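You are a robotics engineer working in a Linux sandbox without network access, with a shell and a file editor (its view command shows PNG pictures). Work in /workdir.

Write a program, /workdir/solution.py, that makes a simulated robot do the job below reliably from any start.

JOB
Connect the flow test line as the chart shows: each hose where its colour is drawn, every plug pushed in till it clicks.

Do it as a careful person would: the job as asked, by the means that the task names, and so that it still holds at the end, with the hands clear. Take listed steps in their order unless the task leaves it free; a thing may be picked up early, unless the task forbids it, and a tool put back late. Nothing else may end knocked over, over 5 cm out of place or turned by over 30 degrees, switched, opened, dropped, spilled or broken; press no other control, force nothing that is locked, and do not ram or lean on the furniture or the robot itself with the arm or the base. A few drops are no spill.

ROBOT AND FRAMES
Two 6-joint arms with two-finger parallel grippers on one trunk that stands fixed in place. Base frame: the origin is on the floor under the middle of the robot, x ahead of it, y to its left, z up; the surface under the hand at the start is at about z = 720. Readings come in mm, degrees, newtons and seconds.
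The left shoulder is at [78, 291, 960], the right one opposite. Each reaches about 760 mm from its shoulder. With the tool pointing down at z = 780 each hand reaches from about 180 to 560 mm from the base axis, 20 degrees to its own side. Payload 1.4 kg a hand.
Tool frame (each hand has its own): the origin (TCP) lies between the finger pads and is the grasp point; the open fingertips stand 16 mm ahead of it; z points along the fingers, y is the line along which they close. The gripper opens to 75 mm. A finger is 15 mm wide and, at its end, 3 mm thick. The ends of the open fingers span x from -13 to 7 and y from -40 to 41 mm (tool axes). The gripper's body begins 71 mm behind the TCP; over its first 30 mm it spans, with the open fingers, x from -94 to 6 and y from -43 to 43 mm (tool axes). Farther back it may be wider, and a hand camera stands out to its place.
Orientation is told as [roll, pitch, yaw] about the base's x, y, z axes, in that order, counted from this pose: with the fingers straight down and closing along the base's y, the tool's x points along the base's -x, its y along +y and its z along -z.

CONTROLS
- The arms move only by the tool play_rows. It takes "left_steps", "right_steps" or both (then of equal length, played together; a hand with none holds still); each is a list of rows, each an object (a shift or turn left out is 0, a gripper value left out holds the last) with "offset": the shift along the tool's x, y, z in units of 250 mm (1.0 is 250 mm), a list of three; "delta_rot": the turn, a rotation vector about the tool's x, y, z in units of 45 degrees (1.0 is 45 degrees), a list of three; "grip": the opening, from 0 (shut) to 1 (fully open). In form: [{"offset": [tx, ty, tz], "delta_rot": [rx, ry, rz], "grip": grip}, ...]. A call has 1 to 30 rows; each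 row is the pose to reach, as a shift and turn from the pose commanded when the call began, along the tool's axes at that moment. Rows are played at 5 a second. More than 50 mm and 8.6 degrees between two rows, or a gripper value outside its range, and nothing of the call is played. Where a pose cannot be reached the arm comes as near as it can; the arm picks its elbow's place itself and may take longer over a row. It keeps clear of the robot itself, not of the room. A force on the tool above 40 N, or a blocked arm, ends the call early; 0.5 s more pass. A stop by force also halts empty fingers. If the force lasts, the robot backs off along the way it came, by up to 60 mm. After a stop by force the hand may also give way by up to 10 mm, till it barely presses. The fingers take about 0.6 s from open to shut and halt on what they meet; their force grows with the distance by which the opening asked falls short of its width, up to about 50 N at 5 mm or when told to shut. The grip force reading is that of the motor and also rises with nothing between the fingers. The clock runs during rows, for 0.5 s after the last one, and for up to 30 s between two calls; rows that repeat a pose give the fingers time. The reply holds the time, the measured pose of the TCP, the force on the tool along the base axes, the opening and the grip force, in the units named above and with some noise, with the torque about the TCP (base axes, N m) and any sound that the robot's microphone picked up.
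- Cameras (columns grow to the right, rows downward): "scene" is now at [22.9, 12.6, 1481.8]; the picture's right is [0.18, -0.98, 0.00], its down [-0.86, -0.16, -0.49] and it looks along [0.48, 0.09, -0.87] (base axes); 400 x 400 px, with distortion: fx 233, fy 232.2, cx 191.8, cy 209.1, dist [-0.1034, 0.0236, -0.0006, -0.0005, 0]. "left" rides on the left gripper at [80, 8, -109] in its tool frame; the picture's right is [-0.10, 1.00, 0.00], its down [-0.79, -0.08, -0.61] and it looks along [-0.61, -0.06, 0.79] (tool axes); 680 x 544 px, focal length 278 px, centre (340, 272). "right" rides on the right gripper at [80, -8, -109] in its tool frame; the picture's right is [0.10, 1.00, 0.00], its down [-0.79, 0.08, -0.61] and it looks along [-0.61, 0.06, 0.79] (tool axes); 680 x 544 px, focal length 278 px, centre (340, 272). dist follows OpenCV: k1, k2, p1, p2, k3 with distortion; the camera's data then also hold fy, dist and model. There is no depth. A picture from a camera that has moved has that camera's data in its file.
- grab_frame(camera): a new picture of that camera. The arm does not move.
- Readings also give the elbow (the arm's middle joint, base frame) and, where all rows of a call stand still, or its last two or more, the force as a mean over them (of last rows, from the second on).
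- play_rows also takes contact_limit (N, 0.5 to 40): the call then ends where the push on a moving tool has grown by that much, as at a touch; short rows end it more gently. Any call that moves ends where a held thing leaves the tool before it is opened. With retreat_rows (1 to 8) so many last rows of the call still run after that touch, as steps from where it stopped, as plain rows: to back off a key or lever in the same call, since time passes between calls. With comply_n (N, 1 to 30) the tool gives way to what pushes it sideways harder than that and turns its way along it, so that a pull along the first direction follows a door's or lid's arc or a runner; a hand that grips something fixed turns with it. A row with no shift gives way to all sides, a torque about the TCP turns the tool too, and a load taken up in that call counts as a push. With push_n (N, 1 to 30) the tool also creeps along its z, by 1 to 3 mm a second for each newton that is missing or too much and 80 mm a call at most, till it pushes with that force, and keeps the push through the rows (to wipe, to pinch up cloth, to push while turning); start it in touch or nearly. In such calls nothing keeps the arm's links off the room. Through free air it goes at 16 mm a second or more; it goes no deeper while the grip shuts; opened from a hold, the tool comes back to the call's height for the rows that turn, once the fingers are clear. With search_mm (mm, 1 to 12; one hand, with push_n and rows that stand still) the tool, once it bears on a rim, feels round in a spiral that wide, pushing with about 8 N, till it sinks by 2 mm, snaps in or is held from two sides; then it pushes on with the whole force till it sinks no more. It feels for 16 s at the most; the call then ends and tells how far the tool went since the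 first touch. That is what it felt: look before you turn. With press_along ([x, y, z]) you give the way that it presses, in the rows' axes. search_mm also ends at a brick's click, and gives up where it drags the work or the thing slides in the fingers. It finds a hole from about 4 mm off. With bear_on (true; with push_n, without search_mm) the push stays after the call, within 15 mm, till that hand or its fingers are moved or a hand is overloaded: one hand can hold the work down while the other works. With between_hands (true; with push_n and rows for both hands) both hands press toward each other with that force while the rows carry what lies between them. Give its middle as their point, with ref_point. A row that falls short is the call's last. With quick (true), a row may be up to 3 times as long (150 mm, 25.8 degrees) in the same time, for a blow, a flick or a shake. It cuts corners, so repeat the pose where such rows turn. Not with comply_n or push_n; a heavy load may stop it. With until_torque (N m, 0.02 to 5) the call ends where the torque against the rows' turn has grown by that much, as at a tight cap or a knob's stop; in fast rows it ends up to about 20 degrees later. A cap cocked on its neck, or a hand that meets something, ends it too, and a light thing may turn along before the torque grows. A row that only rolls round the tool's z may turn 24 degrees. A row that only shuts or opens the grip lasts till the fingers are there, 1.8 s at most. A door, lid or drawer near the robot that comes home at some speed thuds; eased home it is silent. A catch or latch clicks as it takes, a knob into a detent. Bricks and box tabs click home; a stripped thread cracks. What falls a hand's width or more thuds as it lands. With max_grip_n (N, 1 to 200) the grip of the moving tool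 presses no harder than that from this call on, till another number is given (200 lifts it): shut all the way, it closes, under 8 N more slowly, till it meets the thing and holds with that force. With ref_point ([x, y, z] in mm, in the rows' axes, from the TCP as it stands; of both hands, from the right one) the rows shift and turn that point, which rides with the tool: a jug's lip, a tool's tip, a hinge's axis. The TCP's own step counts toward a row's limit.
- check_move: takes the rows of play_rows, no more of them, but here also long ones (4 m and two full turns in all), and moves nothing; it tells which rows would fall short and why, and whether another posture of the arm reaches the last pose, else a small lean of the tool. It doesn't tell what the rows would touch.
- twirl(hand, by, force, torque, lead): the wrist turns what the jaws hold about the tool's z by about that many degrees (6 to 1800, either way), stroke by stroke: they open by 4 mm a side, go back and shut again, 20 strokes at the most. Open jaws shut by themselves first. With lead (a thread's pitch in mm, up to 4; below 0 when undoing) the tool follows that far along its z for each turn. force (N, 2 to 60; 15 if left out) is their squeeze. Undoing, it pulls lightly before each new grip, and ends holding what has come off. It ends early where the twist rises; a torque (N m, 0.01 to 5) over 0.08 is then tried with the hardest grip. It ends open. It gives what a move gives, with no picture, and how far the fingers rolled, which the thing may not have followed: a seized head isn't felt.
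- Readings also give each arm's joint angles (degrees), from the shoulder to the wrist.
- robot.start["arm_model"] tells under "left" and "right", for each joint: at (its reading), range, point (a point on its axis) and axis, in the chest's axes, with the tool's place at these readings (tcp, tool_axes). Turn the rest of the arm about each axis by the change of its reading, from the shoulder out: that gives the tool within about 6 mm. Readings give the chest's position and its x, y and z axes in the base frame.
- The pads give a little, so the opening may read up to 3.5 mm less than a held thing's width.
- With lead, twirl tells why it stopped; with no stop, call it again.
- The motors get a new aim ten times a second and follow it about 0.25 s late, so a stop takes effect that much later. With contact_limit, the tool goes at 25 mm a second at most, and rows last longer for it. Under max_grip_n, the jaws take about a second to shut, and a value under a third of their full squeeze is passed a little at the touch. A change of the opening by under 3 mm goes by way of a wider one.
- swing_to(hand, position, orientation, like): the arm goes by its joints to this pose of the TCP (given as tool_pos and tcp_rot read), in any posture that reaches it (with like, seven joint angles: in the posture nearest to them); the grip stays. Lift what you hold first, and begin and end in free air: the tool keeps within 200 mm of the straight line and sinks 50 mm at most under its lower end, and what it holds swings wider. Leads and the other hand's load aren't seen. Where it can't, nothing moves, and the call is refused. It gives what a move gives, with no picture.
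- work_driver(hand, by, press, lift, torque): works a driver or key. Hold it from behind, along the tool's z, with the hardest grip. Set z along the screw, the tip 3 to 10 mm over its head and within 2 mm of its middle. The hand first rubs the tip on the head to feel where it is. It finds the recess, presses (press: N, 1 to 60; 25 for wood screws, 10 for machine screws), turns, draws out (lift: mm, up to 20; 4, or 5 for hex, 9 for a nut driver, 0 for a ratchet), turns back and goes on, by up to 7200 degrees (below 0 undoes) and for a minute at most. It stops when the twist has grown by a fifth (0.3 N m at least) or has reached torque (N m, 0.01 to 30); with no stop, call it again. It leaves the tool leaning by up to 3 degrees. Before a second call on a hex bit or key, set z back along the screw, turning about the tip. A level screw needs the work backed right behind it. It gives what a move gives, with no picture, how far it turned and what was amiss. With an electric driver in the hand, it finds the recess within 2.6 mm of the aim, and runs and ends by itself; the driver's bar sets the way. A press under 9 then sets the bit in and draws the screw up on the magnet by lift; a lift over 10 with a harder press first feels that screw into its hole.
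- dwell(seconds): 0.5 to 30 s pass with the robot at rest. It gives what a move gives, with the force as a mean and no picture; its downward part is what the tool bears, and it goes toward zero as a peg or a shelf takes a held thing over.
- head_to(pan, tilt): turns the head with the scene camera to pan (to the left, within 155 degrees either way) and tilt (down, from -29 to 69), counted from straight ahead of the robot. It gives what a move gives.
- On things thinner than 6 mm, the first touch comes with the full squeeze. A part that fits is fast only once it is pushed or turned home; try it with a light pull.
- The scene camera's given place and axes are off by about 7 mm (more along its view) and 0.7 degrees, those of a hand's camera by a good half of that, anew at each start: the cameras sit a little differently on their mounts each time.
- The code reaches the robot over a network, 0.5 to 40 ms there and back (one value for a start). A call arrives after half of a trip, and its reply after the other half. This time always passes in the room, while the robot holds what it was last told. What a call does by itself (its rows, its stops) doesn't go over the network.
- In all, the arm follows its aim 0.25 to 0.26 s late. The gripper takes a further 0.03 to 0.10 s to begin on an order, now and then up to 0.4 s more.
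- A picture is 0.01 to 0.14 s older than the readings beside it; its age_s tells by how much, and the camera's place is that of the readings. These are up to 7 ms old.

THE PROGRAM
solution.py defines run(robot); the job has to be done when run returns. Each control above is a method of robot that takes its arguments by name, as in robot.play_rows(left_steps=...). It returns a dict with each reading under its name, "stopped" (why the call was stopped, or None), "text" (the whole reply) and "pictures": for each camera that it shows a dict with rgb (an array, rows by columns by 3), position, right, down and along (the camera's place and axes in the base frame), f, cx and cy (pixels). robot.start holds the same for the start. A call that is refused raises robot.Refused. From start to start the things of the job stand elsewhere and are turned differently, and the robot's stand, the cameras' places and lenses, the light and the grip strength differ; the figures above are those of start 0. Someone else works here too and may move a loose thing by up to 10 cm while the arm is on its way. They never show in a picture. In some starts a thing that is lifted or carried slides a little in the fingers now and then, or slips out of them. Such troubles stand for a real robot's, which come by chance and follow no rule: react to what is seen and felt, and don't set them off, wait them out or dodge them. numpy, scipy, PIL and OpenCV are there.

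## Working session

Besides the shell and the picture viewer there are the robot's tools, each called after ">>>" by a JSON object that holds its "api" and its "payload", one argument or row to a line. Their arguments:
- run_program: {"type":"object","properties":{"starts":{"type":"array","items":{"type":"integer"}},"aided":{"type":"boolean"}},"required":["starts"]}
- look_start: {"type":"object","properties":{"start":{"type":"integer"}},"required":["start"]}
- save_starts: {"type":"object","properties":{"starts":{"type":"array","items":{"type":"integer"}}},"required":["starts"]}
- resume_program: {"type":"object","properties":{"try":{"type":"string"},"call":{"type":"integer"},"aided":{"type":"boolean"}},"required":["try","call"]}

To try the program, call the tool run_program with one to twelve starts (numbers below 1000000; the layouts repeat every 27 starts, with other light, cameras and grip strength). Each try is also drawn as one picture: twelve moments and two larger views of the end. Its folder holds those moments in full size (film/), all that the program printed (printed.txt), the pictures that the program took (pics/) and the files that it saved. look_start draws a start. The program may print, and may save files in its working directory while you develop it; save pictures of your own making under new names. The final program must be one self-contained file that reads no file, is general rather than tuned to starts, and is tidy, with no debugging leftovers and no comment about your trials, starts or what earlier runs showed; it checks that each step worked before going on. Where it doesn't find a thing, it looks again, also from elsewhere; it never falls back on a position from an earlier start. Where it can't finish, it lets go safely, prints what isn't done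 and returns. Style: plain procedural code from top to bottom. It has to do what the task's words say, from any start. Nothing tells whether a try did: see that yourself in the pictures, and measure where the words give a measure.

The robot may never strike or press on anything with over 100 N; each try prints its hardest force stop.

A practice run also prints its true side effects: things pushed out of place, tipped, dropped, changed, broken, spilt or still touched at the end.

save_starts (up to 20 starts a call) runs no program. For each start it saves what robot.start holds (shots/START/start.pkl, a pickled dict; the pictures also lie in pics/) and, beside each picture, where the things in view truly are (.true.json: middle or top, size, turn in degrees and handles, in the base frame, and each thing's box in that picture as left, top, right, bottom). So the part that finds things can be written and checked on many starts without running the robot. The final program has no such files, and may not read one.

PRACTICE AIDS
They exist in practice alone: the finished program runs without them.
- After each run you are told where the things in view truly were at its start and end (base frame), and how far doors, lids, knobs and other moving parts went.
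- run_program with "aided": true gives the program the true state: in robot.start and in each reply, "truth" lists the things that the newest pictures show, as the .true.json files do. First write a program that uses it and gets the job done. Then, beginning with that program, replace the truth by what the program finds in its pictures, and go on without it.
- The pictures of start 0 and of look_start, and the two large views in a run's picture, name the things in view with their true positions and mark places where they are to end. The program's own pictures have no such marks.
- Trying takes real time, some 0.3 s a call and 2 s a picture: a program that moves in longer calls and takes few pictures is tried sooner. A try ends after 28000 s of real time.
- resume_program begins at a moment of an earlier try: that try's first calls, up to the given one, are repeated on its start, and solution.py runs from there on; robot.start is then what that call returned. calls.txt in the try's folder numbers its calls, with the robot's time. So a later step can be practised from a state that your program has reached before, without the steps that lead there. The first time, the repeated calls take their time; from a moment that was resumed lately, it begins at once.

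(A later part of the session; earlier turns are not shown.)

>>> {"api": "run_program", "payload": {
  "starts": [78,45,200,201,202,203,204,205,209,210],
  "aided": true
}}

```text
start 78: the program ran to its end; ended at 45 s after 32 calls; force stops 0; side effects: none; picture: runs/019_start78/film.png
truly, at the start (base frame, mm): red hose middle [297.0, 138.0, 724.0]; red hose plug middle [400.0, 156.0, 727.0], turned -95.0 degrees; red hose plug middle [394.0, 101.0, 727.0], turned -96.0 degrees; yellow hose middle [258.0, -83.0, 724.0]; yellow hose plug middle [362.0, -69.0, 727.0], turned -98.0 degrees; yellow hose plug middle [354.0, -124.0, 727.0], turned -98.0 degrees; blue hose middle [210.0, 146.0, 725.0]; blue hose plug middle [308.0, 182.0, 727.0], turned -85.0 degrees; blue hose plug middle [312.0, 126.0, 728.0], turned -87.0 degrees; green hose middle [250.0, 30.0, 724.0]; green hose plug middle [354.0, 38.0, 727.0], turned -101.0 degrees; green hose plug middle [343.0, -17.0, 727.0], turned -101.0 degrees; valve knob middle [295.0, 365.0, 730.0], turned -90.0 degrees; rotameter head middle [385.0, 390.0, 737.0], turned -90.0 degrees; guard sleeve middle [495.0, 380.0, 785.0], turned -90.0 degrees; seal hood middle [295.0, 520.0, 730.0], turned -90.0 degrees
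truly, at the end (base frame, mm): red hose middle [297.0, 138.0, 724.0]; red hose plug middle [400.0, 156.0, 727.0], turned -95.0 degrees; red hose plug middle [394.0, 101.0, 727.0], turned -96.0 degrees; yellow hose middle [258.0, -83.0, 724.0]; yellow hose plug middle [362.0, -69.0, 727.0], turned -98.0 degrees; yellow hose plug middle [354.0, -124.0, 727.0], turned -98.0 degrees; blue hose middle [210.0, 146.0, 725.0]; blue hose plug middle [308.0, 182.0, 727.0], turned -85.0 degrees; blue hose plug middle [312.0, 126.0, 728.0], turned -87.0 degrees; green hose middle [250.0, 30.0, 724.0]; green hose plug middle [354.0, 38.0, 727.0], turned -101.0 degrees; green hose plug middle [343.0, -17.0, 727.0], turned -101.0 degrees; rotameter head middle [385.0, 390.0, 737.0], turned -90.0 degrees; valve knob middle [295.0, 365.0, 730.0], turned -90.0 degrees; guard sleeve middle [495.0, 380.0, 785.0], turned -90.0 degrees; seal hood middle [295.0, 520.0, 730.0], turned -90.0 degrees
Not done: the red plug is not seated in socket 1 from the left.
Not done: the yellow plug is not seated in socket 2 from the left.
Not done: the blue plug is not seated in socket 3 from the left.
Not done: the red plug is not seated in socket 4 from the left.
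Not done: the yellow plug is not seated in socket 5 from the left.
Not done: the blue plug is not seated in socket 6 from the left.
Not done: the green plug is not seated in socket 7 from the left.
Not done: the green plug is not seated in socket 8 from the left.
r True [-2.7, 1.7, 3.4, -0.1, -0.0, 0.1] d[0.0, 0.1]; l True [-0.2, -6.3, 9.5, 0.3, 0.2, 0.0] d[11.7, 0.0]; rybrybgg (130, 130) plugs 8 pics 12

start 45: the program ran to its end; ended at 46 s after 32 calls; force stops 0; side effects: none; picture: runs/019_start45/film.png
truly, at the start (base frame, mm): red hose middle [268.0, 149.0, 724.0]; red hose plug middle [372.0, 152.0, 727.0], turned -104.0 degrees; red hose plug middle [359.0, 98.0, 727.0], turned -104.0 degrees; yellow hose middle [234.0, -107.0, 724.0]; yellow hose plug middle [331.0, -69.0, 727.0], turned -84.0 degrees; yellow hose plug middle [337.0, -124.0, 727.0], turned -84.0 degrees; blue hose middle [318.0, 239.0, 724.0]; blue hose plug middle [419.0, 263.0, 727.0], turned -92.0 degrees; blue hose plug middle [417.0, 207.0, 727.0], turned -92.0 degrees; green hose middle [312.0, 11.0, 724.0]; green hose plug middle [417.0, 18.0, 727.0], turned -102.0 degrees; green hose plug middle [405.0, -37.0, 727.0], turned -102.0 degrees; valve knob middle [295.0, 365.0, 730.0], turned -90.0 degrees; rotameter head middle [385.0, 390.0, 737.0], turned -90.0 degrees; guard sleeve middle [495.0, 380.0, 785.0], turned -90.0 degrees; poppet middle [475.0, -285.0, 731.0], turned -90.0 degrees
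truly, at the end (base frame, mm): red hose middle [268.0, 149.0, 724.0]; red hose plug middle [372.0, 152.0, 727.0], turned -104.0 degrees; red hose plug middle [359.0, 98.0, 727.0], turned -104.0 degrees; yellow hose middle [234.0, -107.0, 724.0]; yellow hose plug middle [331.0, -69.0, 727.0], turned -84.0 degrees; yellow hose plug middle [337.0, -124.0, 727.0], turned -84.0 degrees; blue hose middle [318.0, 239.0, 724.0]; blue hose plug middle [419.0, 263.0, 727.0], turned -92.0 degrees; blue hose plug middle [417.0, 207.0, 727.0], turned -92.0 degrees; green hose middle [312.0, 11.0, 724.0]; green hose plug middle [417.0, 18.0, 727.0], turned -102.0 degrees; green hose plug middle [405.0, -37.0, 727.0], turned -102.0 degrees; rotameter head middle [385.0, 390.0, 737.0], turned -90.0 degrees; valve knob middle [295.0, 365.0, 730.0], turned -90.0 degrees; guard sleeve middle [495.0, 380.0, 785.0], turned -90.0 degrees; seal hood middle [295.0, 520.0, 730.0], turned -90.0 degrees
Not done: the red plug is not seated in socket 1 from the left.
Not done: the yellow plug is not seated in socket 2 from the left.
Not done: the blue plug is not seated in socket 3 from the left.
Not done: the red plug is not seated in socket 4 from the left.
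Not done: the yellow plug is not seated in socket 5 from the left.
Not done: the blue plug is not seated in socket 6 from the left.
Not done: the green plug is not seated in socket 7 from the left.
Not done: the green plug is not seated in socket 8 from the left.
r True [-1.7, -7.6, -0.8, 0.5, -0.1, -0.2] d[0.0, 0.1]; l True [1.7, 0.1, 2.7, 0.1, 0.1, -0.1] d[0.1, 0.1]; rybrybgg (132, 132) plugs 8 pics 12

start 200: the program ran to its end; ended at 46 s after 32 calls; force stops 0; side effects: none; picture: runs/019_start200/film.png
truly, at the start (base frame, mm): red hose middle [264.0, 25.0, 724.0]; red hose plug middle [348.0, 87.0, 727.0], turned -69.0 degrees; red hose plug middle [368.0, 35.0, 727.0], turned -69.0 degrees; yellow hose middle [236.0, -140.0, 724.0]; yellow hose plug middle [325.0, -86.0, 728.0], turned -74.0 degrees; yellow hose plug middle [342.0, -141.0, 727.0], turned -76.0 degrees; blue hose middle [267.0, 157.0, 724.0]; blue hose plug middle [368.0, 184.0, 727.0], turned -91.0 degrees; blue hose plug middle [367.0, 128.0, 727.0], turned -91.0 degrees; green hose middle [320.0, -76.0, 724.0]; green hose plug middle [421.0, -51.0, 727.0], turned -92.0 degrees; green hose plug middle [419.0, -107.0, 727.0], turned -92.0 degrees; valve knob middle [295.0, 315.0, 730.0], turned -90.0 degrees; rotameter head middle [385.0, 340.0, 737.0], turned -90.0 degrees; guard sleeve middle [495.0, 330.0, 785.0], turned -90.0 degrees; poppet middle [475.0, -335.0, 731.0], turned -90.0 degrees
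truly, at the end (base frame, mm): red hose middle [264.0, 25.0, 724.0]; red hose plug middle [348.0, 87.0, 727.0], turned -69.0 degrees; red hose plug middle [368.0, 35.0, 727.0], turned -69.0 degrees; yellow hose middle [236.0, -140.0, 724.0]; yellow hose plug middle [325.0, -86.0, 728.0], turned -74.0 degrees; yellow hose plug middle [342.0, -141.0, 727.0], turned -76.0 degrees; blue hose middle [267.0, 157.0, 724.0]; blue hose plug middle [368.0, 184.0, 727.0], turned -91.0 degrees; blue hose plug middle [367.0, 128.0, 727.0], turned -91.0 degrees; green hose middle [320.0, -76.0, 724.0]; green hose plug middle [421.0, -51.0, 727.0], turned -92.0 degrees; green hose plug middle [419.0, -107.0, 727.0], turned -92.0 degrees; seal hood middle [295.0, 470.0, 730.0], turned -90.0 degrees; valve knob middle [295.0, 315.0, 730.0], turned -90.0 degrees; rotameter head middle [385.0, 340.0, 737.0], turned -90.0 degrees; float rest middle [300.0, 545.0, 732.0], turned -90.0 degrees
Not done: the red plug is not seated in socket 1 from the left.
Not done: the yellow plug is not seated in socket 2 from the left.
Not done: the blue plug is not seated in socket 3 from the left.
Not done: the red plug is not seated in socket 4 from the left.
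Not done: the yellow plug is not seated in socket 5 from the left.
Not done: the blue plug is not seated in socket 6 from the left.
Not done: the green plug is not seated in socket 7 from the left.
Not done: the green plug is not seated in socket 8 from the left.
r True [-3.4, 2.6, 1.7, -0.1, -0.1, -0.1] d[0.1, 0.1]; l True [-0.7, 0.4, 2.0, 0.0, 0.0, -0.1] d[0.0, 0.1]; rybrybgg (114, 114) plugs 8 pics 12

start 201: the program ran to its end; ended at 46 s after 32 calls; force stops 0; side effects: none; picture: runs/019_start201/film.png
truly, at the start (base frame, mm): red hose middle [299.0, 7.0, 724.0]; red hose plug middle [393.0, 52.0, 727.0], turned -80.0 degrees; red hose plug middle [403.0, -3.0, 727.0], turned -80.0 degrees; yellow hose middle [286.0, -216.0, 724.0]; yellow hose plug middle [366.0, -150.0, 727.0], turned -66.0 degrees; yellow hose plug middle [389.0, -201.0, 727.0], turned -66.0 degrees; blue hose middle [367.0, 152.0, 724.0]; blue hose plug middle [471.0, 158.0, 727.0], turned -102.0 degrees; blue hose plug middle [459.0, 103.0, 727.0], turned -102.0 degrees; green hose middle [299.0, -77.0, 724.0]; green hose plug middle [398.0, -43.0, 727.0], turned -86.0 degrees; green hose plug middle [401.0, -99.0, 727.0], turned -86.0 degrees; valve knob middle [345.0, 265.0, 730.0], turned -90.0 degrees; rotameter head middle [435.0, 290.0, 737.0], turned -90.0 degrees; guard sleeve middle [545.0, 280.0, 785.0], turned -90.0 degrees; poppet middle [525.0, -385.0, 731.0], turned -90.0 degrees
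truly, at the end (base frame, mm): red hose middle [299.0, 7.0, 724.0]; red hose plug middle [393.0, 52.0, 727.0], turned -80.0 degrees; red hose plug middle [403.0, -3.0, 727.0], turned -80.0 degrees; yellow hose middle [286.0, -216.0, 724.0]; yellow hose plug middle [366.0, -150.0, 727.0], turned -66.0 degrees; yellow hose plug middle [389.0, -201.0, 727.0], turned -66.0 degrees; blue hose middle [367.0, 152.0, 724.0]; blue hose plug middle [471.0, 158.0, 727.0], turned -102.0 degrees; blue hose plug middle [459.0, 103.0, 727.0], turned -102.0 degrees; green hose middle [299.0, -77.0, 724.0]; green hose plug middle [398.0, -43.0, 727.0], turned -86.0 degrees; green hose plug middle [401.0, -99.0, 727.0], turned -86.0 degrees; seal hood middle [345.0, 420.0, 730.0], turned -90.0 degrees; float rest middle [350.0, 495.0, 732.0], turned -90.0 degrees; valve knob middle [345.0, 265.0, 730.0], turned -90.0 degrees; rotameter head middle [435.0, 290.0, 737.0], turned -90.0 degrees
Not done: the red plug is not seated in socket 1 from the left.
Not done: the yellow plug is not seated in socket 2 from the left.
Not done: the blue plug is not seated in socket 3 from the left.
Not done: the red plug is not seated in socket 4 from the left.
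Not done: the yellow plug is not seated in socket 5 from the left.
Not done: the blue plug is not seated in socket 6 from the left.
Not done: the green plug is not seated in socket 7 from the left.
Not done: the green plug is not seated in socket 8 from the left.
r True [-5.7, -0.3, -0.8, -0.1, -0.2, 0.1] d[0.0, 0.0]; l True [6.3, 1.8, -3.7, -0.1, 0.2, 0.1] d[0.1, 0.1]; rybrybgg (137, 137) plugs 8 pics 12

start 202: the program ran to its end; ended at 47 s after 32 calls; force stops 0; side effects: none; picture: runs/019_start202/film.png
truly, at the start (base frame, mm): red hose middle [255.0, 68.0, 724.0]; red hose plug middle [352.0, 105.0, 727.0], turned -85.0 degrees; red hose plug middle [357.0, 49.0, 727.0], turned -85.0 degrees; yellow hose middle [285.0, -146.0, 724.0]; yellow hose plug middle [383.0, -111.0, 727.0], turned -86.0 degrees; yellow hose plug middle [388.0, -167.0, 727.0], turned -86.0 degrees; blue hose middle [264.0, 162.0, 724.0]; blue hose plug middle [354.0, 216.0, 727.0], turned -75.0 degrees; blue hose plug middle [368.0, 162.0, 727.0], turned -75.0 degrees; green hose middle [301.0, -10.0, 724.0]; green hose plug middle [405.0, 1.0, 727.0], turned -100.0 degrees; green hose plug middle [395.0, -54.0, 727.0], turned -99.0 degrees; valve knob middle [295.0, 315.0, 730.0], turned -90.0 degrees; rotameter head middle [385.0, 340.0, 737.0], turned -90.0 degrees; guard sleeve middle [495.0, 330.0, 785.0], turned -90.0 degrees; poppet middle [475.0, -335.0, 731.0], turned -90.0 degrees
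truly, at the end (base frame, mm): red hose middle [255.0, 68.0, 724.0]; red hose plug middle [352.0, 105.0, 727.0], turned -85.0 degrees; red hose plug middle [357.0, 49.0, 727.0], turned -85.0 degrees; yellow hose middle [285.0, -146.0, 724.0]; yellow hose plug middle [383.0, -111.0, 727.0], turned -86.0 degrees; yellow hose plug middle [388.0, -167.0, 727.0], turned -86.0 degrees; blue hose middle [264.0, 162.0, 724.0]; blue hose plug middle [354.0, 216.0, 727.0], turned -75.0 degrees; blue hose plug middle [368.0, 162.0, 727.0], turned -75.0 degrees; green hose middle [301.0, -10.0, 724.0]; green hose plug middle [405.0, 1.0, 727.0], turned -100.0 degrees; green hose plug middle [395.0, -54.0, 727.0], turned -99.0 degrees; seal hood middle [295.0, 470.0, 730.0], turned -90.0 degrees; valve knob middle [295.0, 315.0, 730.0], turned -90.0 degrees; rotameter head middle [385.0, 340.0, 737.0], turned -90.0 degrees; float rest middle [300.0, 545.0, 732.0], turned -90.0 degrees
Not done: the red plug is not seated in socket 1 from the left.
Not done: the yellow plug is not seated in socket 2 from the left.
Not done: the blue plug is not seated in socket 3 from the left.
Not done: the red plug is not seated in socket 4 from the left.
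Not done: the yellow plug is not seated in socket 5 from the left.
Not done: the blue plug is not seated in socket 6 from the left.
Not done: the green plug is not seated in socket 7 from the left.
Not done: the green plug is not seated in socket 8 from the left.
r True [-4.3, 1.3, 1.4, 0.1, -0.1, -0.3] d[9.3, 1.4]; l True [-0.9, 1.3, -4.2, -0.1, -0.1, 0.1] d[0.2, 11.5]; rybrybgg (113, 113) plugs 8 pics 12

start 203: the program ran to its end; ended at 46 s after 32 calls; force stops 0; side effects: none; picture: runs/019_start203/film.png
truly, at the start (base frame, mm): red hose middle [336.0, 34.0, 724.0]; red hose plug middle [439.0, 50.0, 727.0], turned -97.0 degrees; red hose plug middle [433.0, -6.0, 727.0], turned -97.0 degrees; yellow hose middle [312.0, -224.0, 724.0]; yellow hose plug middle [403.0, -172.0, 727.0], turned -76.0 degrees; yellow hose plug middle [417.0, -227.0, 727.0], turned -76.0 degrees; blue hose middle [283.0, 121.0, 724.0]; blue hose plug middle [379.0, 161.0, 727.0], turned -83.0 degrees; blue hose plug middle [386.0, 105.0, 727.0], turned -83.0 degrees; green hose middle [338.0, -77.0, 724.0]; green hose plug middle [437.0, -45.0, 727.0], turned -88.0 degrees; green hose plug middle [440.0, -100.0, 727.0], turned -87.0 degrees; valve knob middle [345.0, 265.0, 730.0], turned -90.0 degrees; rotameter head middle [435.0, 290.0, 737.0], turned -90.0 degrees; guard sleeve middle [545.0, 280.0, 785.0], turned -90.0 degrees; poppet middle [525.0, -385.0, 731.0], turned -90.0 degrees
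truly, at the end (base frame, mm): red hose middle [336.0, 34.0, 724.0]; red hose plug middle [439.0, 50.0, 727.0], turned -97.0 degrees; red hose plug middle [433.0, -6.0, 727.0], turned -97.0 degrees; yellow hose middle [312.0, -224.0, 724.0]; yellow hose plug middle [403.0, -172.0, 727.0], turned -76.0 degrees; yellow hose plug middle [417.0, -227.0, 727.0], turned -76.0 degrees; blue hose middle [283.0, 121.0, 724.0]; blue hose plug middle [379.0, 161.0, 727.0], turned -83.0 degrees; blue hose plug middle [386.0, 105.0, 727.0], turned -83.0 degrees; green hose middle [338.0, -77.0, 724.0]; green hose plug middle [437.0, -45.0, 727.0], turned -88.0 degrees; green hose plug middle [440.0, -100.0, 727.0], turned -87.0 degrees; seal hood middle [345.0, 420.0, 730.0], turned -90.0 degrees; float rest middle [350.0, 495.0, 732.0], turned -90.0 degrees; valve knob middle [345.0, 265.0, 730.0], turned -90.0 degrees; rotameter head middle [435.0, 290.0, 737.0], turned -90.0 degrees
Not done: the red plug is not seated in socket 1 from the left.
Not done: the yellow plug is not seated in socket 2 from the left.
Not done: the blue plug is not seated in socket 3 from the left.
Not done: the red plug is not seated in socket 4 from the left.
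Not done: the yellow plug is not seated in socket 5 from the left.
Not done: the blue plug is not seated in socket 6 from the left.
Not done: the green plug is not seated in socket 7 from the left.
Not done: the green plug is not seated in socket 8 from the left.
r True [-2.7, 1.9, 8.4, -0.1, 0.1, 0.0] d[0.1, 2.8]; l True [3.4, 3.8, -1.7, -0.1, 0.1, -0.1] d[0.0, 1.9]; rybrybgg (134, 134) plugs 8 pics 12

start 204: the program ran to its end; ended at 46 s after 32 calls; force stops 0; side effects: none; picture: runs/019_start204/film.png
truly, at the start (base frame, mm): red hose middle [303.0, 141.0, 724.0]; red hose plug middle [397.0, 187.0, 727.0], turned -80.0 degrees; red hose plug middle [406.0, 132.0, 727.0], turned -80.0 degrees; yellow hose middle [289.0, -22.0, 724.0]; yellow hose plug middle [392.0, -4.0, 727.0], turned -95.0 degrees; yellow hose plug middle [387.0, -59.0, 727.0], turned -95.0 degrees; blue hose middle [350.0, 253.0, 724.0]; blue hose plug middle [436.0, 313.0, 727.0], turned -70.0 degrees; blue hose plug middle [454.0, 261.0, 727.0], turned -70.0 degrees; green hose middle [372.0, 65.0, 724.0]; green hose plug middle [474.0, 89.0, 727.0], turned -92.0 degrees; green hose plug middle [471.0, 33.0, 727.0], turned -92.0 degrees; valve knob middle [345.0, 415.0, 730.0], turned -90.0 degrees; rotameter head middle [435.0, 440.0, 737.0], turned -90.0 degrees; guard sleeve middle [545.0, 430.0, 785.0], turned -90.0 degrees; seal hood middle [345.0, 570.0, 730.0], turned -90.0 degrees
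truly, at the end (base frame, mm): red hose middle [303.0, 141.0, 724.0]; red hose plug middle [397.0, 187.0, 727.0], turned -80.0 degrees; red hose plug middle [406.0, 132.0, 727.0], turned -80.0 degrees; yellow hose middle [289.0, -22.0, 724.0]; yellow hose plug middle [392.0, -4.0, 727.0], turned -95.0 degrees; yellow hose plug middle [387.0, -59.0, 727.0], turned -95.0 degrees; blue hose middle [350.0, 253.0, 724.0]; blue hose plug middle [436.0, 313.0, 727.0], turned -70.0 degrees; blue hose plug middle [454.0, 261.0, 727.0], turned -70.0 degrees; green hose middle [372.0, 65.0, 724.0]; green hose plug middle [474.0, 89.0, 727.0], turned -92.0 degrees; green hose plug middle [471.0, 33.0, 727.0], turned -92.0 degrees; valve knob middle [345.0, 415.0, 730.0], turned -90.0 degrees; rotameter head middle [435.0, 440.0, 737.0], turned -90.0 degrees; seal hood middle [345.0, 570.0, 730.0], turned -90.0 degrees; guard sleeve middle [545.0, 430.0, 785.0], turned -90.0 degrees
Not done: the red plug is not seated in socket 1 from the left.
Not done: the yellow plug is not seated in socket 2 from the left.
Not done: the blue plug is not seated in socket 3 from the left.
Not done: the red plug is not seated in socket 4 from the left.
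Not done: the yellow plug is not seated in socket 5 from the left.
Not done: the blue plug is not seated in socket 6 from the left.
Not done: the green plug is not seated in socket 7 from the left.
Not done: the green plug is not seated in socket 8 from the left.
r True [-1.9, 5.5, 5.3, -0.2, 0.0, -0.2] d[0.1, 0.0]; l True [-0.6, -1.5, 2.8, -0.1, 0.0, 0.3] d[0.0, 0.0]; rybrybgg (121, 121) plugs 8 pics 12

start 205: the program ran to its end; ended at 46 s after 32 calls; force stops 0; side effects: none; picture: runs/019_start205/film.png
truly, at the start (base frame, mm): red hose middle [245.0, 133.0, 726.0]; red hose plug middle [346.0, 144.0, 728.0], turned -101.0 degrees; red hose plug middle [343.0, 104.0, 728.0], turned -92.0 degrees; yellow hose middle [309.0, -101.0, 724.0]; yellow hose plug middle [405.0, -60.0, 727.0], turned -82.0 degrees; yellow hose plug middle [413.0, -116.0, 727.0], turned -82.0 degrees; blue hose middle [267.0, 209.0, 724.0]; blue hose plug middle [363.0, 250.0, 727.0], turned -82.0 degrees; blue hose plug middle [370.0, 195.0, 727.0], turned -82.0 degrees; green hose middle [304.0, 105.0, 724.0]; green hose plug middle [411.0, 92.0, 727.0], turned -113.0 degrees; green hose plug middle [382.0, 36.0, 727.0], turned -113.0 degrees; valve knob middle [295.0, 365.0, 730.0], turned -90.0 degrees; rotameter head middle [385.0, 390.0, 737.0], turned -90.0 degrees; guard sleeve middle [495.0, 380.0, 785.0], turned -90.0 degrees; poppet middle [475.0, -285.0, 731.0], turned -90.0 degrees
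truly, at the end (base frame, mm): red hose middle [245.0, 133.0, 726.0]; red hose plug middle [346.0, 144.0, 728.0], turned -101.0 degrees; red hose plug middle [343.0, 104.0, 728.0], turned -92.0 degrees; yellow hose middle [309.0, -101.0, 724.0]; yellow hose plug middle [405.0, -60.0, 727.0], turned -82.0 degrees; yellow hose plug middle [413.0, -116.0, 727.0], turned -82.0 degrees; blue hose middle [267.0, 209.0, 724.0]; blue hose plug middle [363.0, 250.0, 727.0], turned -82.0 degrees; blue hose plug middle [370.0, 195.0, 727.0], turned -82.0 degrees; green hose middle [304.0, 105.0, 724.0]; green hose plug middle [411.0, 92.0, 727.0], turned -113.0 degrees; green hose plug middle [382.0, 36.0, 727.0], turned -113.0 degrees; valve knob middle [295.0, 365.0, 730.0], turned -90.0 degrees; rotameter head middle [385.0, 390.0, 737.0], turned -90.0 degrees; seal hood middle [295.0, 520.0, 730.0], turned -90.0 degrees; guard sleeve middle [495.0, 380.0, 785.0], turned -90.0 degrees
Not done: the red plug is not seated in socket 1 from the left.
Not done: the yellow plug is not seated in socket 2 from the left.
Not done: the blue plug is not seated in socket 3 from the left.
Not done: the red plug is not seated in socket 4 from the left.
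Not done: the yellow plug is not seated in socket 5 from the left.
Not done: the blue plug is not seated in socket 6 from the left.
Not done: the green plug is not seated in socket 7 from the left.
Not done: the green plug is not seated in socket 8 from the left.
r True [10.8, -2.6, -6.8, -0.0, 0.3, 0.1] d[0.1, 1.3]; l True [7.9, -2.0, -1.3, 0.1, 0.3, 0.0] d[0.0, 0.1]; rybrybgg (131, 131) plugs 8 pics 12

start 209: the program ran to its end; ended at 44 s after 32 calls; force stops 0; side effects: none; picture: runs/019_start209/film.png
truly, at the start (base frame, mm): red hose middle [298.0, -6.0, 724.0]; red hose plug middle [401.0, 11.0, 727.0], turned -96.0 degrees; red hose plug middle [395.0, -45.0, 727.0], turned -97.0 degrees; yellow hose middle [340.0, -204.0, 724.0]; yellow hose plug middle [444.0, -215.0, 727.0], turned -112.0 degrees; yellow hose plug middle [423.0, -267.0, 727.0], turned -112.0 degrees; blue hose middle [388.0, 101.0, 724.0]; blue hose plug middle [492.0, 88.0, 727.0], turned -113.0 degrees; blue hose plug middle [471.0, 36.0, 727.0], turned -113.0 degrees; green hose middle [302.0, -87.0, 724.0]; green hose plug middle [407.0, -85.0, 727.0], turned -103.0 degrees; green hose plug middle [392.0, -139.0, 727.0], turned -104.0 degrees; seal hood middle [345.0, 370.0, 730.0], turned -90.0 degrees; float rest middle [350.0, 445.0, 732.0], turned -90.0 degrees; rotameter foot middle [460.0, 446.0, 745.0], turned -90.0 degrees; valve knob middle [345.0, 215.0, 730.0], turned -90.0 degrees
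truly, at the end (base frame, mm): red hose middle [298.0, -6.0, 724.0]; red hose plug middle [401.0, 11.0, 727.0], turned -96.0 degrees; red hose plug middle [395.0, -45.0, 727.0], turned -97.0 degrees; yellow hose middle [340.0, -204.0, 724.0]; yellow hose plug middle [444.0, -215.0, 727.0], turned -112.0 degrees; yellow hose plug middle [423.0, -267.0, 727.0], turned -112.0 degrees; blue hose middle [388.0, 101.0, 724.0]; blue hose plug middle [492.0, 88.0, 727.0], turned -113.0 degrees; blue hose plug middle [471.0, 36.0, 727.0], turned -113.0 degrees; green hose middle [302.0, -87.0, 724.0]; green hose plug middle [407.0, -85.0, 727.0], turned -103.0 degrees; green hose plug middle [392.0, -139.0, 727.0], turned -104.0 degrees; seal hood middle [345.0, 370.0, 730.0], turned -90.0 degrees; rotameter foot middle [460.0, 446.0, 745.0], turned -90.0 degrees; valve knob middle [345.0, 215.0, 730.0], turned -90.0 degrees; rotameter head middle [435.0, 240.0, 737.0], turned -90.0 degrees
Not done: the red plug is not seated in socket 1 from the left.
Not done: the yellow plug is not seated in socket 2 from the left.
Not done: the blue plug is not seated in socket 3 from the left.
Not done: the red plug is not seated in socket 4 from the left.
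Not done: the yellow plug is not seated in socket 5 from the left.
Not done: the blue plug is not seated in socket 6 from the left.
Not done: the green plug is not seated in socket 7 from the left.
Not done: the green plug is not seated in socket 8 from the left.
r True [1.4, -1.8, -0.4, 0.2, 0.0, -0.1] d[0.1, 0.0]; l True [2.4, -0.4, 2.8, -0.1, 0.2, 0.2] d[0.0, 0.0]; rybrybgg (134, 134) plugs 8 pics 12

start 210: the program ran to its end; ended at 46 s after 32 calls; force stops 0; side effects: none; picture: runs/019_start210/film.png
truly, at the start (base frame, mm): red hose middle [292.0, -61.0, 724.0]; red hose plug middle [379.0, -2.0, 727.0], turned -72.0 degrees; red hose plug middle [396.0, -55.0, 727.0], turned -71.0 degrees; yellow hose middle [231.0, -277.0, 725.0]; yellow hose plug middle [301.0, -200.0, 727.0], turned -58.0 degrees; yellow hose plug middle [332.0, -248.0, 728.0], turned -60.0 degrees; blue hose middle [273.0, 86.0, 724.0]; blue hose plug middle [377.0, 102.0, 727.0], turned -97.0 degrees; blue hose plug middle [370.0, 47.0, 727.0], turned -97.0 degrees; green hose middle [323.0, -248.0, 724.0]; green hose plug middle [395.0, -172.0, 727.0], turned -59.0 degrees; green hose plug middle [424.0, -220.0, 727.0], turned -59.0 degrees; valve knob middle [295.0, 215.0, 730.0], turned -90.0 degrees; rotameter head middle [385.0, 240.0, 737.0], turned -90.0 degrees; poppet middle [475.0, -435.0, 731.0], turned -90.0 degrees; guard sleeve middle [495.0, 230.0, 785.0], turned -90.0 degrees
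truly, at the end (base frame, mm): red hose middle [292.0, -61.0, 724.0]; red hose plug middle [379.0, -2.0, 727.0], turned -72.0 degrees; red hose plug middle [396.0, -55.0, 727.0], turned -71.0 degrees; yellow hose middle [231.0, -277.0, 725.0]; yellow hose plug middle [301.0, -200.0, 727.0], turned -58.0 degrees; yellow hose plug middle [332.0, -248.0, 728.0], turned -60.0 degrees; blue hose middle [273.0, 86.0, 724.0]; blue hose plug middle [377.0, 102.0, 727.0], turned -97.0 degrees; blue hose plug middle [370.0, 47.0, 727.0], turned -97.0 degrees; green hose middle [323.0, -248.0, 724.0]; green hose plug middle [395.0, -172.0, 727.0], turned -59.0 degrees; green hose plug middle [424.0, -220.0, 727.0], turned -59.0 degrees; seal hood middle [295.0, 370.0, 730.0], turned -90.0 degrees; float rest middle [300.0, 445.0, 732.0], turned -90.0 degrees; rotameter foot middle [410.0, 446.0, 745.0], turned -90.0 degrees; poppet middle [475.0, -435.0, 731.0], turned -90.0 degrees
Not done: the red plug is not seated in socket 1 from the left.
Not done: the yellow plug is not seated in socket 2 from the left.
Not done: the blue plug is not seated in socket 3 from the left.
Not done: the red plug is not seated in socket 4 from the left.
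Not done: the yellow plug is not seated in socket 5 from the left.
Not done: the blue plug is not seated in socket 6 from the left.
Not done: the green plug is not seated in socket 7 from the left.
Not done: the green plug is not seated in socket 8 from the left.
r True [-0.2, 0.5, 5.2, -0.1, 0.1, 0.2] d[0.0, 5.1]; l True [2.5, -1.2, 1.2, 0.1, 0.1, -0.1] d[0.0, 0.0]; rybrybgg (135, 135) plugs 8 pics 12
```

```bash
cd /workdir && cat dev/final.py && cat dev/build.sh && wc -l dev/p*.py && cat dev/p4_survey.py
```

```text
import re
s=''.join(open('/workdir/dev/%s.py'%p).read() for p in ('p1_geom','p2_plugs','p3_arm','p4_survey','p5_plan','p6_work'))
s=''.join(l for l in s.splitlines(True) if not l.strip().startswith(('note(','DBG','view["dbg"]')))
s=s.replace(', "total": cost}','}')
assert not re.search(r'note\(|DBG|dbg|truth|pickle|open\(',s)
compile(s,'solution','exec'); open('/workdir/solution.py','w').write(s); print(len(s.splitlines()),'lines')
cd /workdir; cat dev/p1_geom.py dev/p2_plugs.py dev/p3_arm.py dev/p4_survey.py dev/p5_plan.py dev/p6_work.py dev/dbg.py > solution.py; python3 -m py_compile solution.py; date
  240 dev/p1_geom.py
  286 dev/p2_plugs.py
  213 dev/p3_arm.py
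  175 dev/p4_survey.py
  258 dev/p5_plan.py
  209 dev/p6_work.py
 1381 total


# ---------------------------------------------------------------- getting to know the bench

# The search for the sockets begins on an upright plane within reach, just above the table (base frame).
SEARCH_ORIGIN = np.array([490.0, 0.0, 720.0 - TABLE_Z])


def travel(cell, arm, pose, gap=None):
    """Take an empty hand up clear of the hoses, and on to a pose in free air."""
    for _ in range(2):
        here = true_pose(arm)
        if move(cell, arm, [raised(here, 70), pose] if here[2, 3] < 60 else [pose], 220, gap):
            return True
    move(cell, arm, [raised(true_pose(arm), 120)], 100, gap)
    joints = solve_joints(arm, pose, arm["rest"])
    return joints is not None and follow(cell, arm, list(np.linspace(arm["joints"], joints, 25)), gap)


def park(cell, arm):
    """Take a hand up and out to its own side."""
    side = SIDE[arm["hand"]]
    return travel(cell, arm, tool_pose(np.array([300.0, 400.0 * side, 990.0]) + arm["error"][:3], 15, 10 * side))


def find_fingertip(image, outline, pixel):
    """The pixel of a dark fingertip, which the mask of the fingers' outline has at the given pixel."""
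    def around(centre, across, up, down, step=1.0):
        return centre + np.stack(np.meshgrid(np.arange(-across, across, step), np.arange(-up, down, step)), -1)

    shape = cv2.GaussianBlur(1 - sample(outline, around(pixel, 20, 10, 32)), (0, 0), 1.5)
    window = sample(image, around(pixel, 60, 50, 72))
    score = cv2.matchTemplate(np.minimum(window, np.median(window)), shape, cv2.TM_CCOEFF_NORMED)
    grid = around(pixel + cv2.minMaxLoc(score)[3] - 40, 14, 10, 18, 0.25)
    patch = sample(image, grid)
    parts = ndimage.label(patch <= np.mean(np.percentile(patch, (1, 70))))[0]
    finger = grid[parts == np.bincount(parts[parts > 0]).argmax()]
    return finger[finger[:, 1] < finger[:, 1].min() + 2].mean(0) - (0, 1)


def fit_mount(arm, views):
    """Correct the camera's place on the hand by the open fingertips in its pictures. False if they are not found."""
    brightest = np.max([view["rgb"].max(2) for view in views], axis=0)
    outline = finger_mask(views[0], arm["mount"], 75)
    tips = np.array([(FINGER[0, 0], y, FINGER[0, 1]) for y in (39, -39)])
    pixels = [find_fingertip(brightest, outline, pixel) for pixel in project(views[0], tips, arm["mount"])]
    mount, misses = fit_camera(views[0], tips, pixels, arm["mount"], spread=3.0, trust=(30.0, 4.0))
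    shift, angle = np.linalg.norm(between(arm["mount"], mount).reshape(2, 3), axis=1)
    if misses.max() > 1.5 or shift > 22 or angle > 2.5:
        return False
    arm["mount"] = mount
    return True


def check_mount(cell, arm):
    """Find the camera's place on the hand, with the bright table behind the fingertips. False if that failed."""
    views = []
    for x, y in ((-150, 130), (-150, 70), (-140, 100), (-140, 40), (-155, 150)):
        move(cell, arm, [tool_pose([x, y * SIDE[arm["hand"]], 75], 8)], 200, 75)
        views = views[-2:] + [look(cell, arm)]
        if len(views) > 1 and arm["gap"] > 74.5 and fit_mount(arm, views):
            return True
    return False


def find_bench(cell, arm, place, lean):
    """Look for the row of sockets from a place in the base frame. False if it is not seen."""
    move(cell, arm, [tool_pose(place + arm["error"][:3], lean)], 200, 75)
    view = look(cell, arm)
    for shift in (0, 70, -70):
        camera = find_socket_row(view, shifted(view["read"], (0, shift - place[1], 0) - SEARCH_ORIGIN))
        if camera is not None:
            arm["error"][:3] += camera[:3, 3] - view["camera"][:3, 3]
            learn_error(arm, set_upright(view, camera) @ np.linalg.inv(arm["mount"]))
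            return True
    return False


def survey(cell, arm):
    """Find the instruments with this hand's camera and learn their landmarks. False if they are not found."""
    searches = (((350, 30, 900), 48, (-100, 0, 100)), ((340, -80, 930), 42, (-105, -15, 112)),
                ((340, 130, 930), 42, (-95, 15, 90)), ((400, 0, 900), 52, (-110, 0, 95)))
    for far_place, lean, near_place in searches:
        if not (find_bench(cell, arm, far_place, lean) and check_mount(cell, arm)):
            continue
        move(cell, arm, [tool_pose(near_place, 59)])
        view = look(cell, arm)
        camera = find_socket_row(view, view["camera"])
        if camera is None:
            continue
        view["camera"] = set_upright(view, camera)
        arm["doubt"] += np.diag(np.repeat([8.0, 1.0, 0.0], [3, 3, 6]) ** 2)
        learn_error(arm, view["camera"] @ np.linalg.inv(arm["mount"]))
        arm["landmarks"] = learn_landmarks(view)
        spots = np.stack(np.meshgrid(np.arange(-90, -20, 4.0), np.arange(-130, 130, 4.0), TABLE_Z), -1)[:, :, 0]
        table = np.median(sample(view["rgb"], project(view, spots)), axis=(0, 1)) + 1
        arm["balance"] = (table.mean() / table).astype(np.float32)
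        return True
    return False


def find_chart(cell):
    """Read the chart, from further places if need be; None if it cannot be read."""
    for place, lean in (([-70, 0, 270], 64), ([-100, 0, 290], 68), ([-50, 0, 250], 70)):
        for _ in HANDS:
            travel(cell, cell["arms"][0], tool_pose(place, lean), 0)
            chart = read_chart(look(cell, cell["arms"][0]))
            if chart:
                return chart
            park(cell, cell["arms"][0])
            cell["arms"].reverse()
    return None


def seated_pose(socket):
    return plug_pose([-SLEEVE_HALF, SOCKET_Y[socket], 0], 0)


def check_seated(cell, views):
    """Strike off the sockets that are seen empty and, after a pop, those whose plug stands out."""
    sleeve = [[(x, y, 2) for x in (-8, -4, 0, 4) for y in (-4, 0, 4)]]
    for socket in sorted(cell["seated"]):
        plug, colour = seated_pose(socket), cell["chart"][socket]
        empty = np.mean([sample(view["evidence"][colour], project(view, carry(plug, sleeve))) for view in views]) < -0.1
        if empty or cell["popped"] and fit_plug(views, colour, plug, np.array([4, 1, 1, 3, 4.0]))[0][0, 3] < SEATED_X:
            cell["seated"].remove(socket)
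    cell["popped"] = False


def loose_ends(colour, hose, loose, seated):
    """A hose's loose ends: each a plug with poses along its hose. A hidden plug is put where the hose is last seen."""
    walks = [along_hose(hose, plug) for plug in loose + seated]
    returns = [[pose @ plug_pose([0, 0, 0], 180) for pose in walk[:7:-1]] for walk in walks]
    ends = [{"colour": colour, "plug": plug, "hose": walk if len(walk) > 5 else walk + back, "seen": True}
            for plug, walk, back in zip(loose, walks, returns[::-1])]
    if len(walks) == 1 and returns[0]:
        plug = returns[0][0] @ plug_pose([25, 0, 0], 0)
        ends.append({"colour": colour, "plug": plug, "hose": returns[0], "seen": False})
    return ends


def look_down(cell, arm, y):
    """A picture from as steeply over the foot of the instruments as this arm can reach."""
    for lean in (3, 10, 17, 24, 31):
        pose = tool_pose([-75, y + 30 * SIDE[arm["hand"]], 125], lean)
        if solve_joints(arm, pose, arm["joints"]) is not None:
            break
    travel(cell, arm, pose)
    return look(cell, arm)


def look_over(cell, variant):
    """Look at the bench from three places. Returns the hoses' loose ends and what lies about; None if unsure.

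    What lies about is a table of points: x, y, z, radius and the number of the colour."""
    x, y, z, lean = ((-170, 0, 150, 15), (-185, 35, 190, 6), (-140, -35, 135, 24))[variant % 3]
    views = [look_down(cell, cell["arms"][0], -y / 2)]
    for arm in cell["arms"]:
        travel(cell, arm, tool_pose([x, y + 120 * SIDE[arm["hand"]], z], lean))
        views.append(look(cell, arm))
    views = [view for view in views if view["placed"]]
    if len(views) < 2:
        return None
    check_seated(cell, views)
    ends, things = [], []
    for number, colour in enumerate(COLOURS):
        hose = trace_hose(views, colour)
        seated = [seated_pose(socket) for socket in cell["seated"] if cell["chart"][socket] == colour]
        loose = find_plugs(views, colour, hose, seated)
        ends += loose_ends(colour, hose, loose, seated)
        for plug in loose + seated:
            hose = hose[np.any(np.abs(carry(np.linalg.inv(plug), hose)) > (20, 8, 12), axis=1)]
            things.append([(*carry(plug, [x, 0, 0]), radius, number) for x, radius in PLUG_BALLS])
        things.append(np.column_stack([hose, np.full((len(hose), 2), (HOSE_RADIUS, number))]))
    return ends, np.concatenate(things)
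```

```bash
cd /workdir && sed -i 's/if len(views) > 1 and arm\["gap"\] > 74.5 and fit_mount/if len(views) == 3 and arm["gap"] > 74.5 and fit_mount/' dev/p4_survey.py && grep -n 'len(views) == 3' dev/p4_survey.py && cat dev/p6_work.py && bash dev/build.sh
```

```text
61:        if len(views) == 3 and arm["gap"] > 74.5 and fit_mount(arm, views):


# ---------------------------------------------------------------- the work

PUSHES = (13, 25, 30, 35)  # N
EMPTY_GAP = 2.0  # fingers that shut further than this hold nothing


def check_hold(cell, job):
    """From just above it, see that the job's plug or hose is still there, and place a plug more exactly."""
    view, colour = look(cell, job["arm"]), job["colour"]
    if job["task"] == "draw":
        strip = carry(job["hold"], [[(x, y, 0) for x in (-5, 0, 5) for y in range(-7, 8)]])
        return sample(view["evidence"][colour], project(view, strip)).max() >= 0
    plug, shares = fit_plug([view], colour, job["hold"], np.array([2, 3, 0.7, 2, 5]) * (1 if view["placed"] else 2))
    note("hover", shares, between(job["hold"], plug))
    if shares[0] > 0.45:
        job["hold"] = plug
    sleeve = carry(job["hold"], [[(x, y, 2) for x in (-8, 0, 8) for y in (-4, 0, 4)]])
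    return np.mean(sample(view["evidence"][colour], project(view, sleeve))) > -0.15 or shares[0] > 0.7


def pick_up(cell, job):
    """Come down on the job's hold and grip it. Returns its pose in the tool's frame; None if that failed."""
    arm = job["arm"]
    if not (move(cell, arm, way_in(job)[:2], gap=job["gap"]) and check_hold(cell, job)):
        return None
    poses = way_in(job)
    for stage in (poses[2:4], poses[4:]):
        if not creep(cell, arm, stage, 45):
            return None
        if np.linalg.norm(between(true_pose(arm), stage[-1])[:3]) > 2:
            creep(cell, arm, stage[-1:])
        note("down", between(true_pose(arm), stage[-1]))
        if np.linalg.norm(between(true_pose(arm), stage[-1])[:3]) > 10:
            return None
    set_gap(cell, arm, 0)
    note("gap", arm["gap"])
    if not (arm["gap"] > EMPTY_GAP if job["socket"] is None else 12 < arm["gap"] < 15.5):
        return None
    held = np.linalg.inv(true_pose(arm)) @ job["hold"]
    return frame(job["grip"][:3, :3].T, held[:3, 3] * (1, 0, 1))


def carry_over(cell, job, held):
    """Take what is held to the job's spot, in short legs in case a hose catches. False if it did not get there."""
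    arm = job["arm"]
    poses = way_out(job, true_pose(arm), held)
    leg = poses[:1]
    for start, end in zip(poses, poses[1:]):
        count = int(np.linalg.norm(between(start, end)[:3]) / 100) + 1
        for k in range(count):
            leg.append(nudged(start, between(start, end) * (k + 1) / count))
            if not move(cell, arm, leg, 100) or arm["gap"] < EMPTY_GAP:
                return False
            leg = []
    return True


def see_held(cell, arm, colour, held):
    """Where the plug now sits between the fingers, by its sleeve's front rim; None if it is not seen there."""
    view = {**look(cell, arm), "camera": arm["mount"]}
    view["covered"][colour][:int(project(view, held[:3, 3])[1])] = 255
    fits = [fit_plug([view], colour, held, np.array([2, 1, 2, 6, 1.5]), (3, 2, 1.2), held @ plug_pose([0, 0, z], 0))
            for z in (0, -4, 4, -8, 8)]
    plug, shares = max(fits, key=lambda fit: fit[1][0] - 0.01 * np.linalg.norm(between(held, fit[0])))
    note("held", between(np.eye(4), np.linalg.inv(held) @ plug), shares)
    return plug if shares[0] > 0.3 else None


def pin_place(arm, held, socket):
    """How deep the pin is in the socket, and how far it is off to the left and above."""
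    return carry(true_pose(arm) @ held, [PIN_END, 0, 0]) - (0, SOCKET_Y[socket], 0)


def push(cell, arm, socket, forces, ahead=0.0):
    """Push along the socket's axis with these forces (N), one after the other."""
    joints = solve_joints(arm, shifted(true_pose(arm), [ahead, 0, 0]), arm["joints"])
    joints = arm["joints"] if joints is None else joints
    point = np.array([0, SOCKET_Y[socket], 0])
    return play(cell, arm, [pressing(arm, joints, point, np.array([force, 0.0, 0.0])) for force in forces])


def enter_socket(cell, arm, held, socket):
    """Line the pin up and bring it in till it meets resistance. False if it could not be lined up."""
    def advance(depth):
        return creep(cell, arm, [plug_pose([depth - PIN_END, SOCKET_Y[socket], 0], 0) @ np.linalg.inv(held)])

    if not (advance(-14) and advance(-9)):
        return False
    look(cell, arm)
    for depth in (-6, -4.5, -3, -2, -1):
        if not advance(depth):
            return False
        note("  line", depth, pin_place(arm, held, socket))
        if np.linalg.norm(pin_place(arm, held, socket)[1:]) < 1:
            break
    for depth in (0, 3, 6, 9):
        if not advance(depth):
            return False
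        note("  in", depth, pin_place(arm, held, socket))
        if pin_place(arm, held, socket)[0] < depth - 2.5:
            break
    return np.linalg.norm(pin_place(arm, held, socket)[1:]) < 4


def push_home(cell, arm, held, socket):
    """Push ever harder till the plug clicks, then try it with a light pull. True if it is fast."""
    cell["clicked"] = False
    push(cell, arm, socket, [1, 2, 3, 4, 5, 6], 2)
    depths = []
    for force in PUSHES:
        depth, *aside = pin_place(arm, held, socket)
        note("  push", force, pin_place(arm, held, socket))
        on_the_rim = len(depths) == 2 and depth < min(depths[1] + 0.6, 7)
        if cell["clicked"] or on_the_rim or np.hypot(*aside) > 4.5:
            break
        depths.append(depth)
        ramp = np.linspace(7.5, force, min(force // 3, 8))
        push(cell, arm, socket, [*ramp, force, *np.arange(force, 6, -4), 4, 3], 1)
    depth = pin_place(arm, held, socket)[0]
    if cell["clicked"]:
        push(cell, arm, socket, [0, -2, -4])
    fast = cell["clicked"] and pin_place(arm, held, socket)[0] > depth - 6
    note("  pull", cell["clicked"], depth, pin_place(arm, held, socket))
    push(cell, arm, socket, [0])
    return fast


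def plug_in(cell, job, held):
    """Put the held plug in its socket and push it home, in up to three goes. True if it is fast."""
    arm, socket = job["arm"], job["socket"]
    inside, seen = job["task"] == "press", held
    for _ in range(3):
        if not inside:
            seen = see_held(cell, arm, job["colour"], held)
        if seen is None or arm["gap"] < EMPTY_GAP:
            return False
        if (inside or enter_socket(cell, arm, seen, socket)) and push_home(cell, arm, seen, socket):
            return True
        move(cell, arm, [shifted(true_pose(arm), [-30, 0, 0])], 40)
        inside = pin_place(arm, seen, socket)[0] > -2
        if not inside:
            move(cell, arm, [job["spot"] @ np.linalg.inv(seen)], 60)
    return inside and job["hold"][0, 3] > SEATED_X


def let_go(cell, arm, held=None):
    """Open the fingers and draw back; a plug that is still held in the air is first laid on the table."""
    if held is not None and (true_pose(arm) @ held)[0, 3] < -PIN_END - 2:
        set_gap(cell, arm, 0)
        plug = true_pose(arm) @ held
        back = shifted(true_pose(arm), [min(-85 - plug[0, 3], 0), 0, 0])
        if arm["gap"] > EMPTY_GAP and move(cell, arm, [back], 50):
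            move(cell, arm, [shifted(back, [0, 0, LYING_Z + 8 - plug[2, 3]])], 80)
    set_gap(cell, arm, max(arm["gap"], 25))
    move(cell, arm, [shifted(true_pose(arm), [-6, 0, 30])], 80)


def do_job(cell, job):
    """Carry out a job and let go. True if it worked."""
    held = pick_up(cell, job)
    worked = held is not None and (job["task"] == "press" or carry_over(cell, job, held))
    if worked and job["socket"] is not None:
        worked = plug_in(cell, job, held)
        if worked:
            cell["seated"].add(job["socket"])
    let_go(cell, job["arm"], None if worked or job["task"] == "draw" else held)
    note("RESULT", worked)
    return worked


def connect_line(cell):
    """Plug by plug, till the pictures show all eight seated or nothing more can be done."""
    setbacks = 0
    for _ in range(50):
        seen = look_over(cell, setbacks)
        if seen is not None and len(cell["seated"]) == len(SOCKET_Y) or setbacks > 11:
            return
        job = None if seen is None else choose_job(cell, *seen)
        if job is not None:
            cell["tried"].append(job)
            cell["arms"].sort(key=lambda arm: arm is not job["arm"])
        worked = park(cell, cell["arms"][1]) and job is not None and do_job(cell, job)
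        setbacks = 0 if worked else setbacks + 1


def run(robot):
    arms = [new_arm(robot.start, hand) for hand in HANDS]
    cell = {"robot": robot, "arms": arms, "chart": None, "seated": set(), "tried": [],
            "clicked": False, "popped": False}
    for arm in arms:
        reset_aim(cell, arm)
    park(cell, arms[0])
    found = survey(cell, arms[1])
    park(cell, arms[1])
    if found and survey(cell, arms[0]):
        cell["chart"] = find_chart(cell)
    if cell["chart"]:
        for arm in arms:
            set_gap(cell, arm, 25)
        connect_line(cell)
    for arm in arms:
        park(cell, arm)
    if not cell["chart"]:
        print("Not done: the instruments or their chart were not found, so no hose is connected.")
    for socket, colour in enumerate(cell["chart"] or ()):
        if socket not in cell["seated"]:
            print(f"Not done: the {colour} plug is not seated in socket {socket + 1} from the left.")
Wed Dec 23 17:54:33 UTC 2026
```

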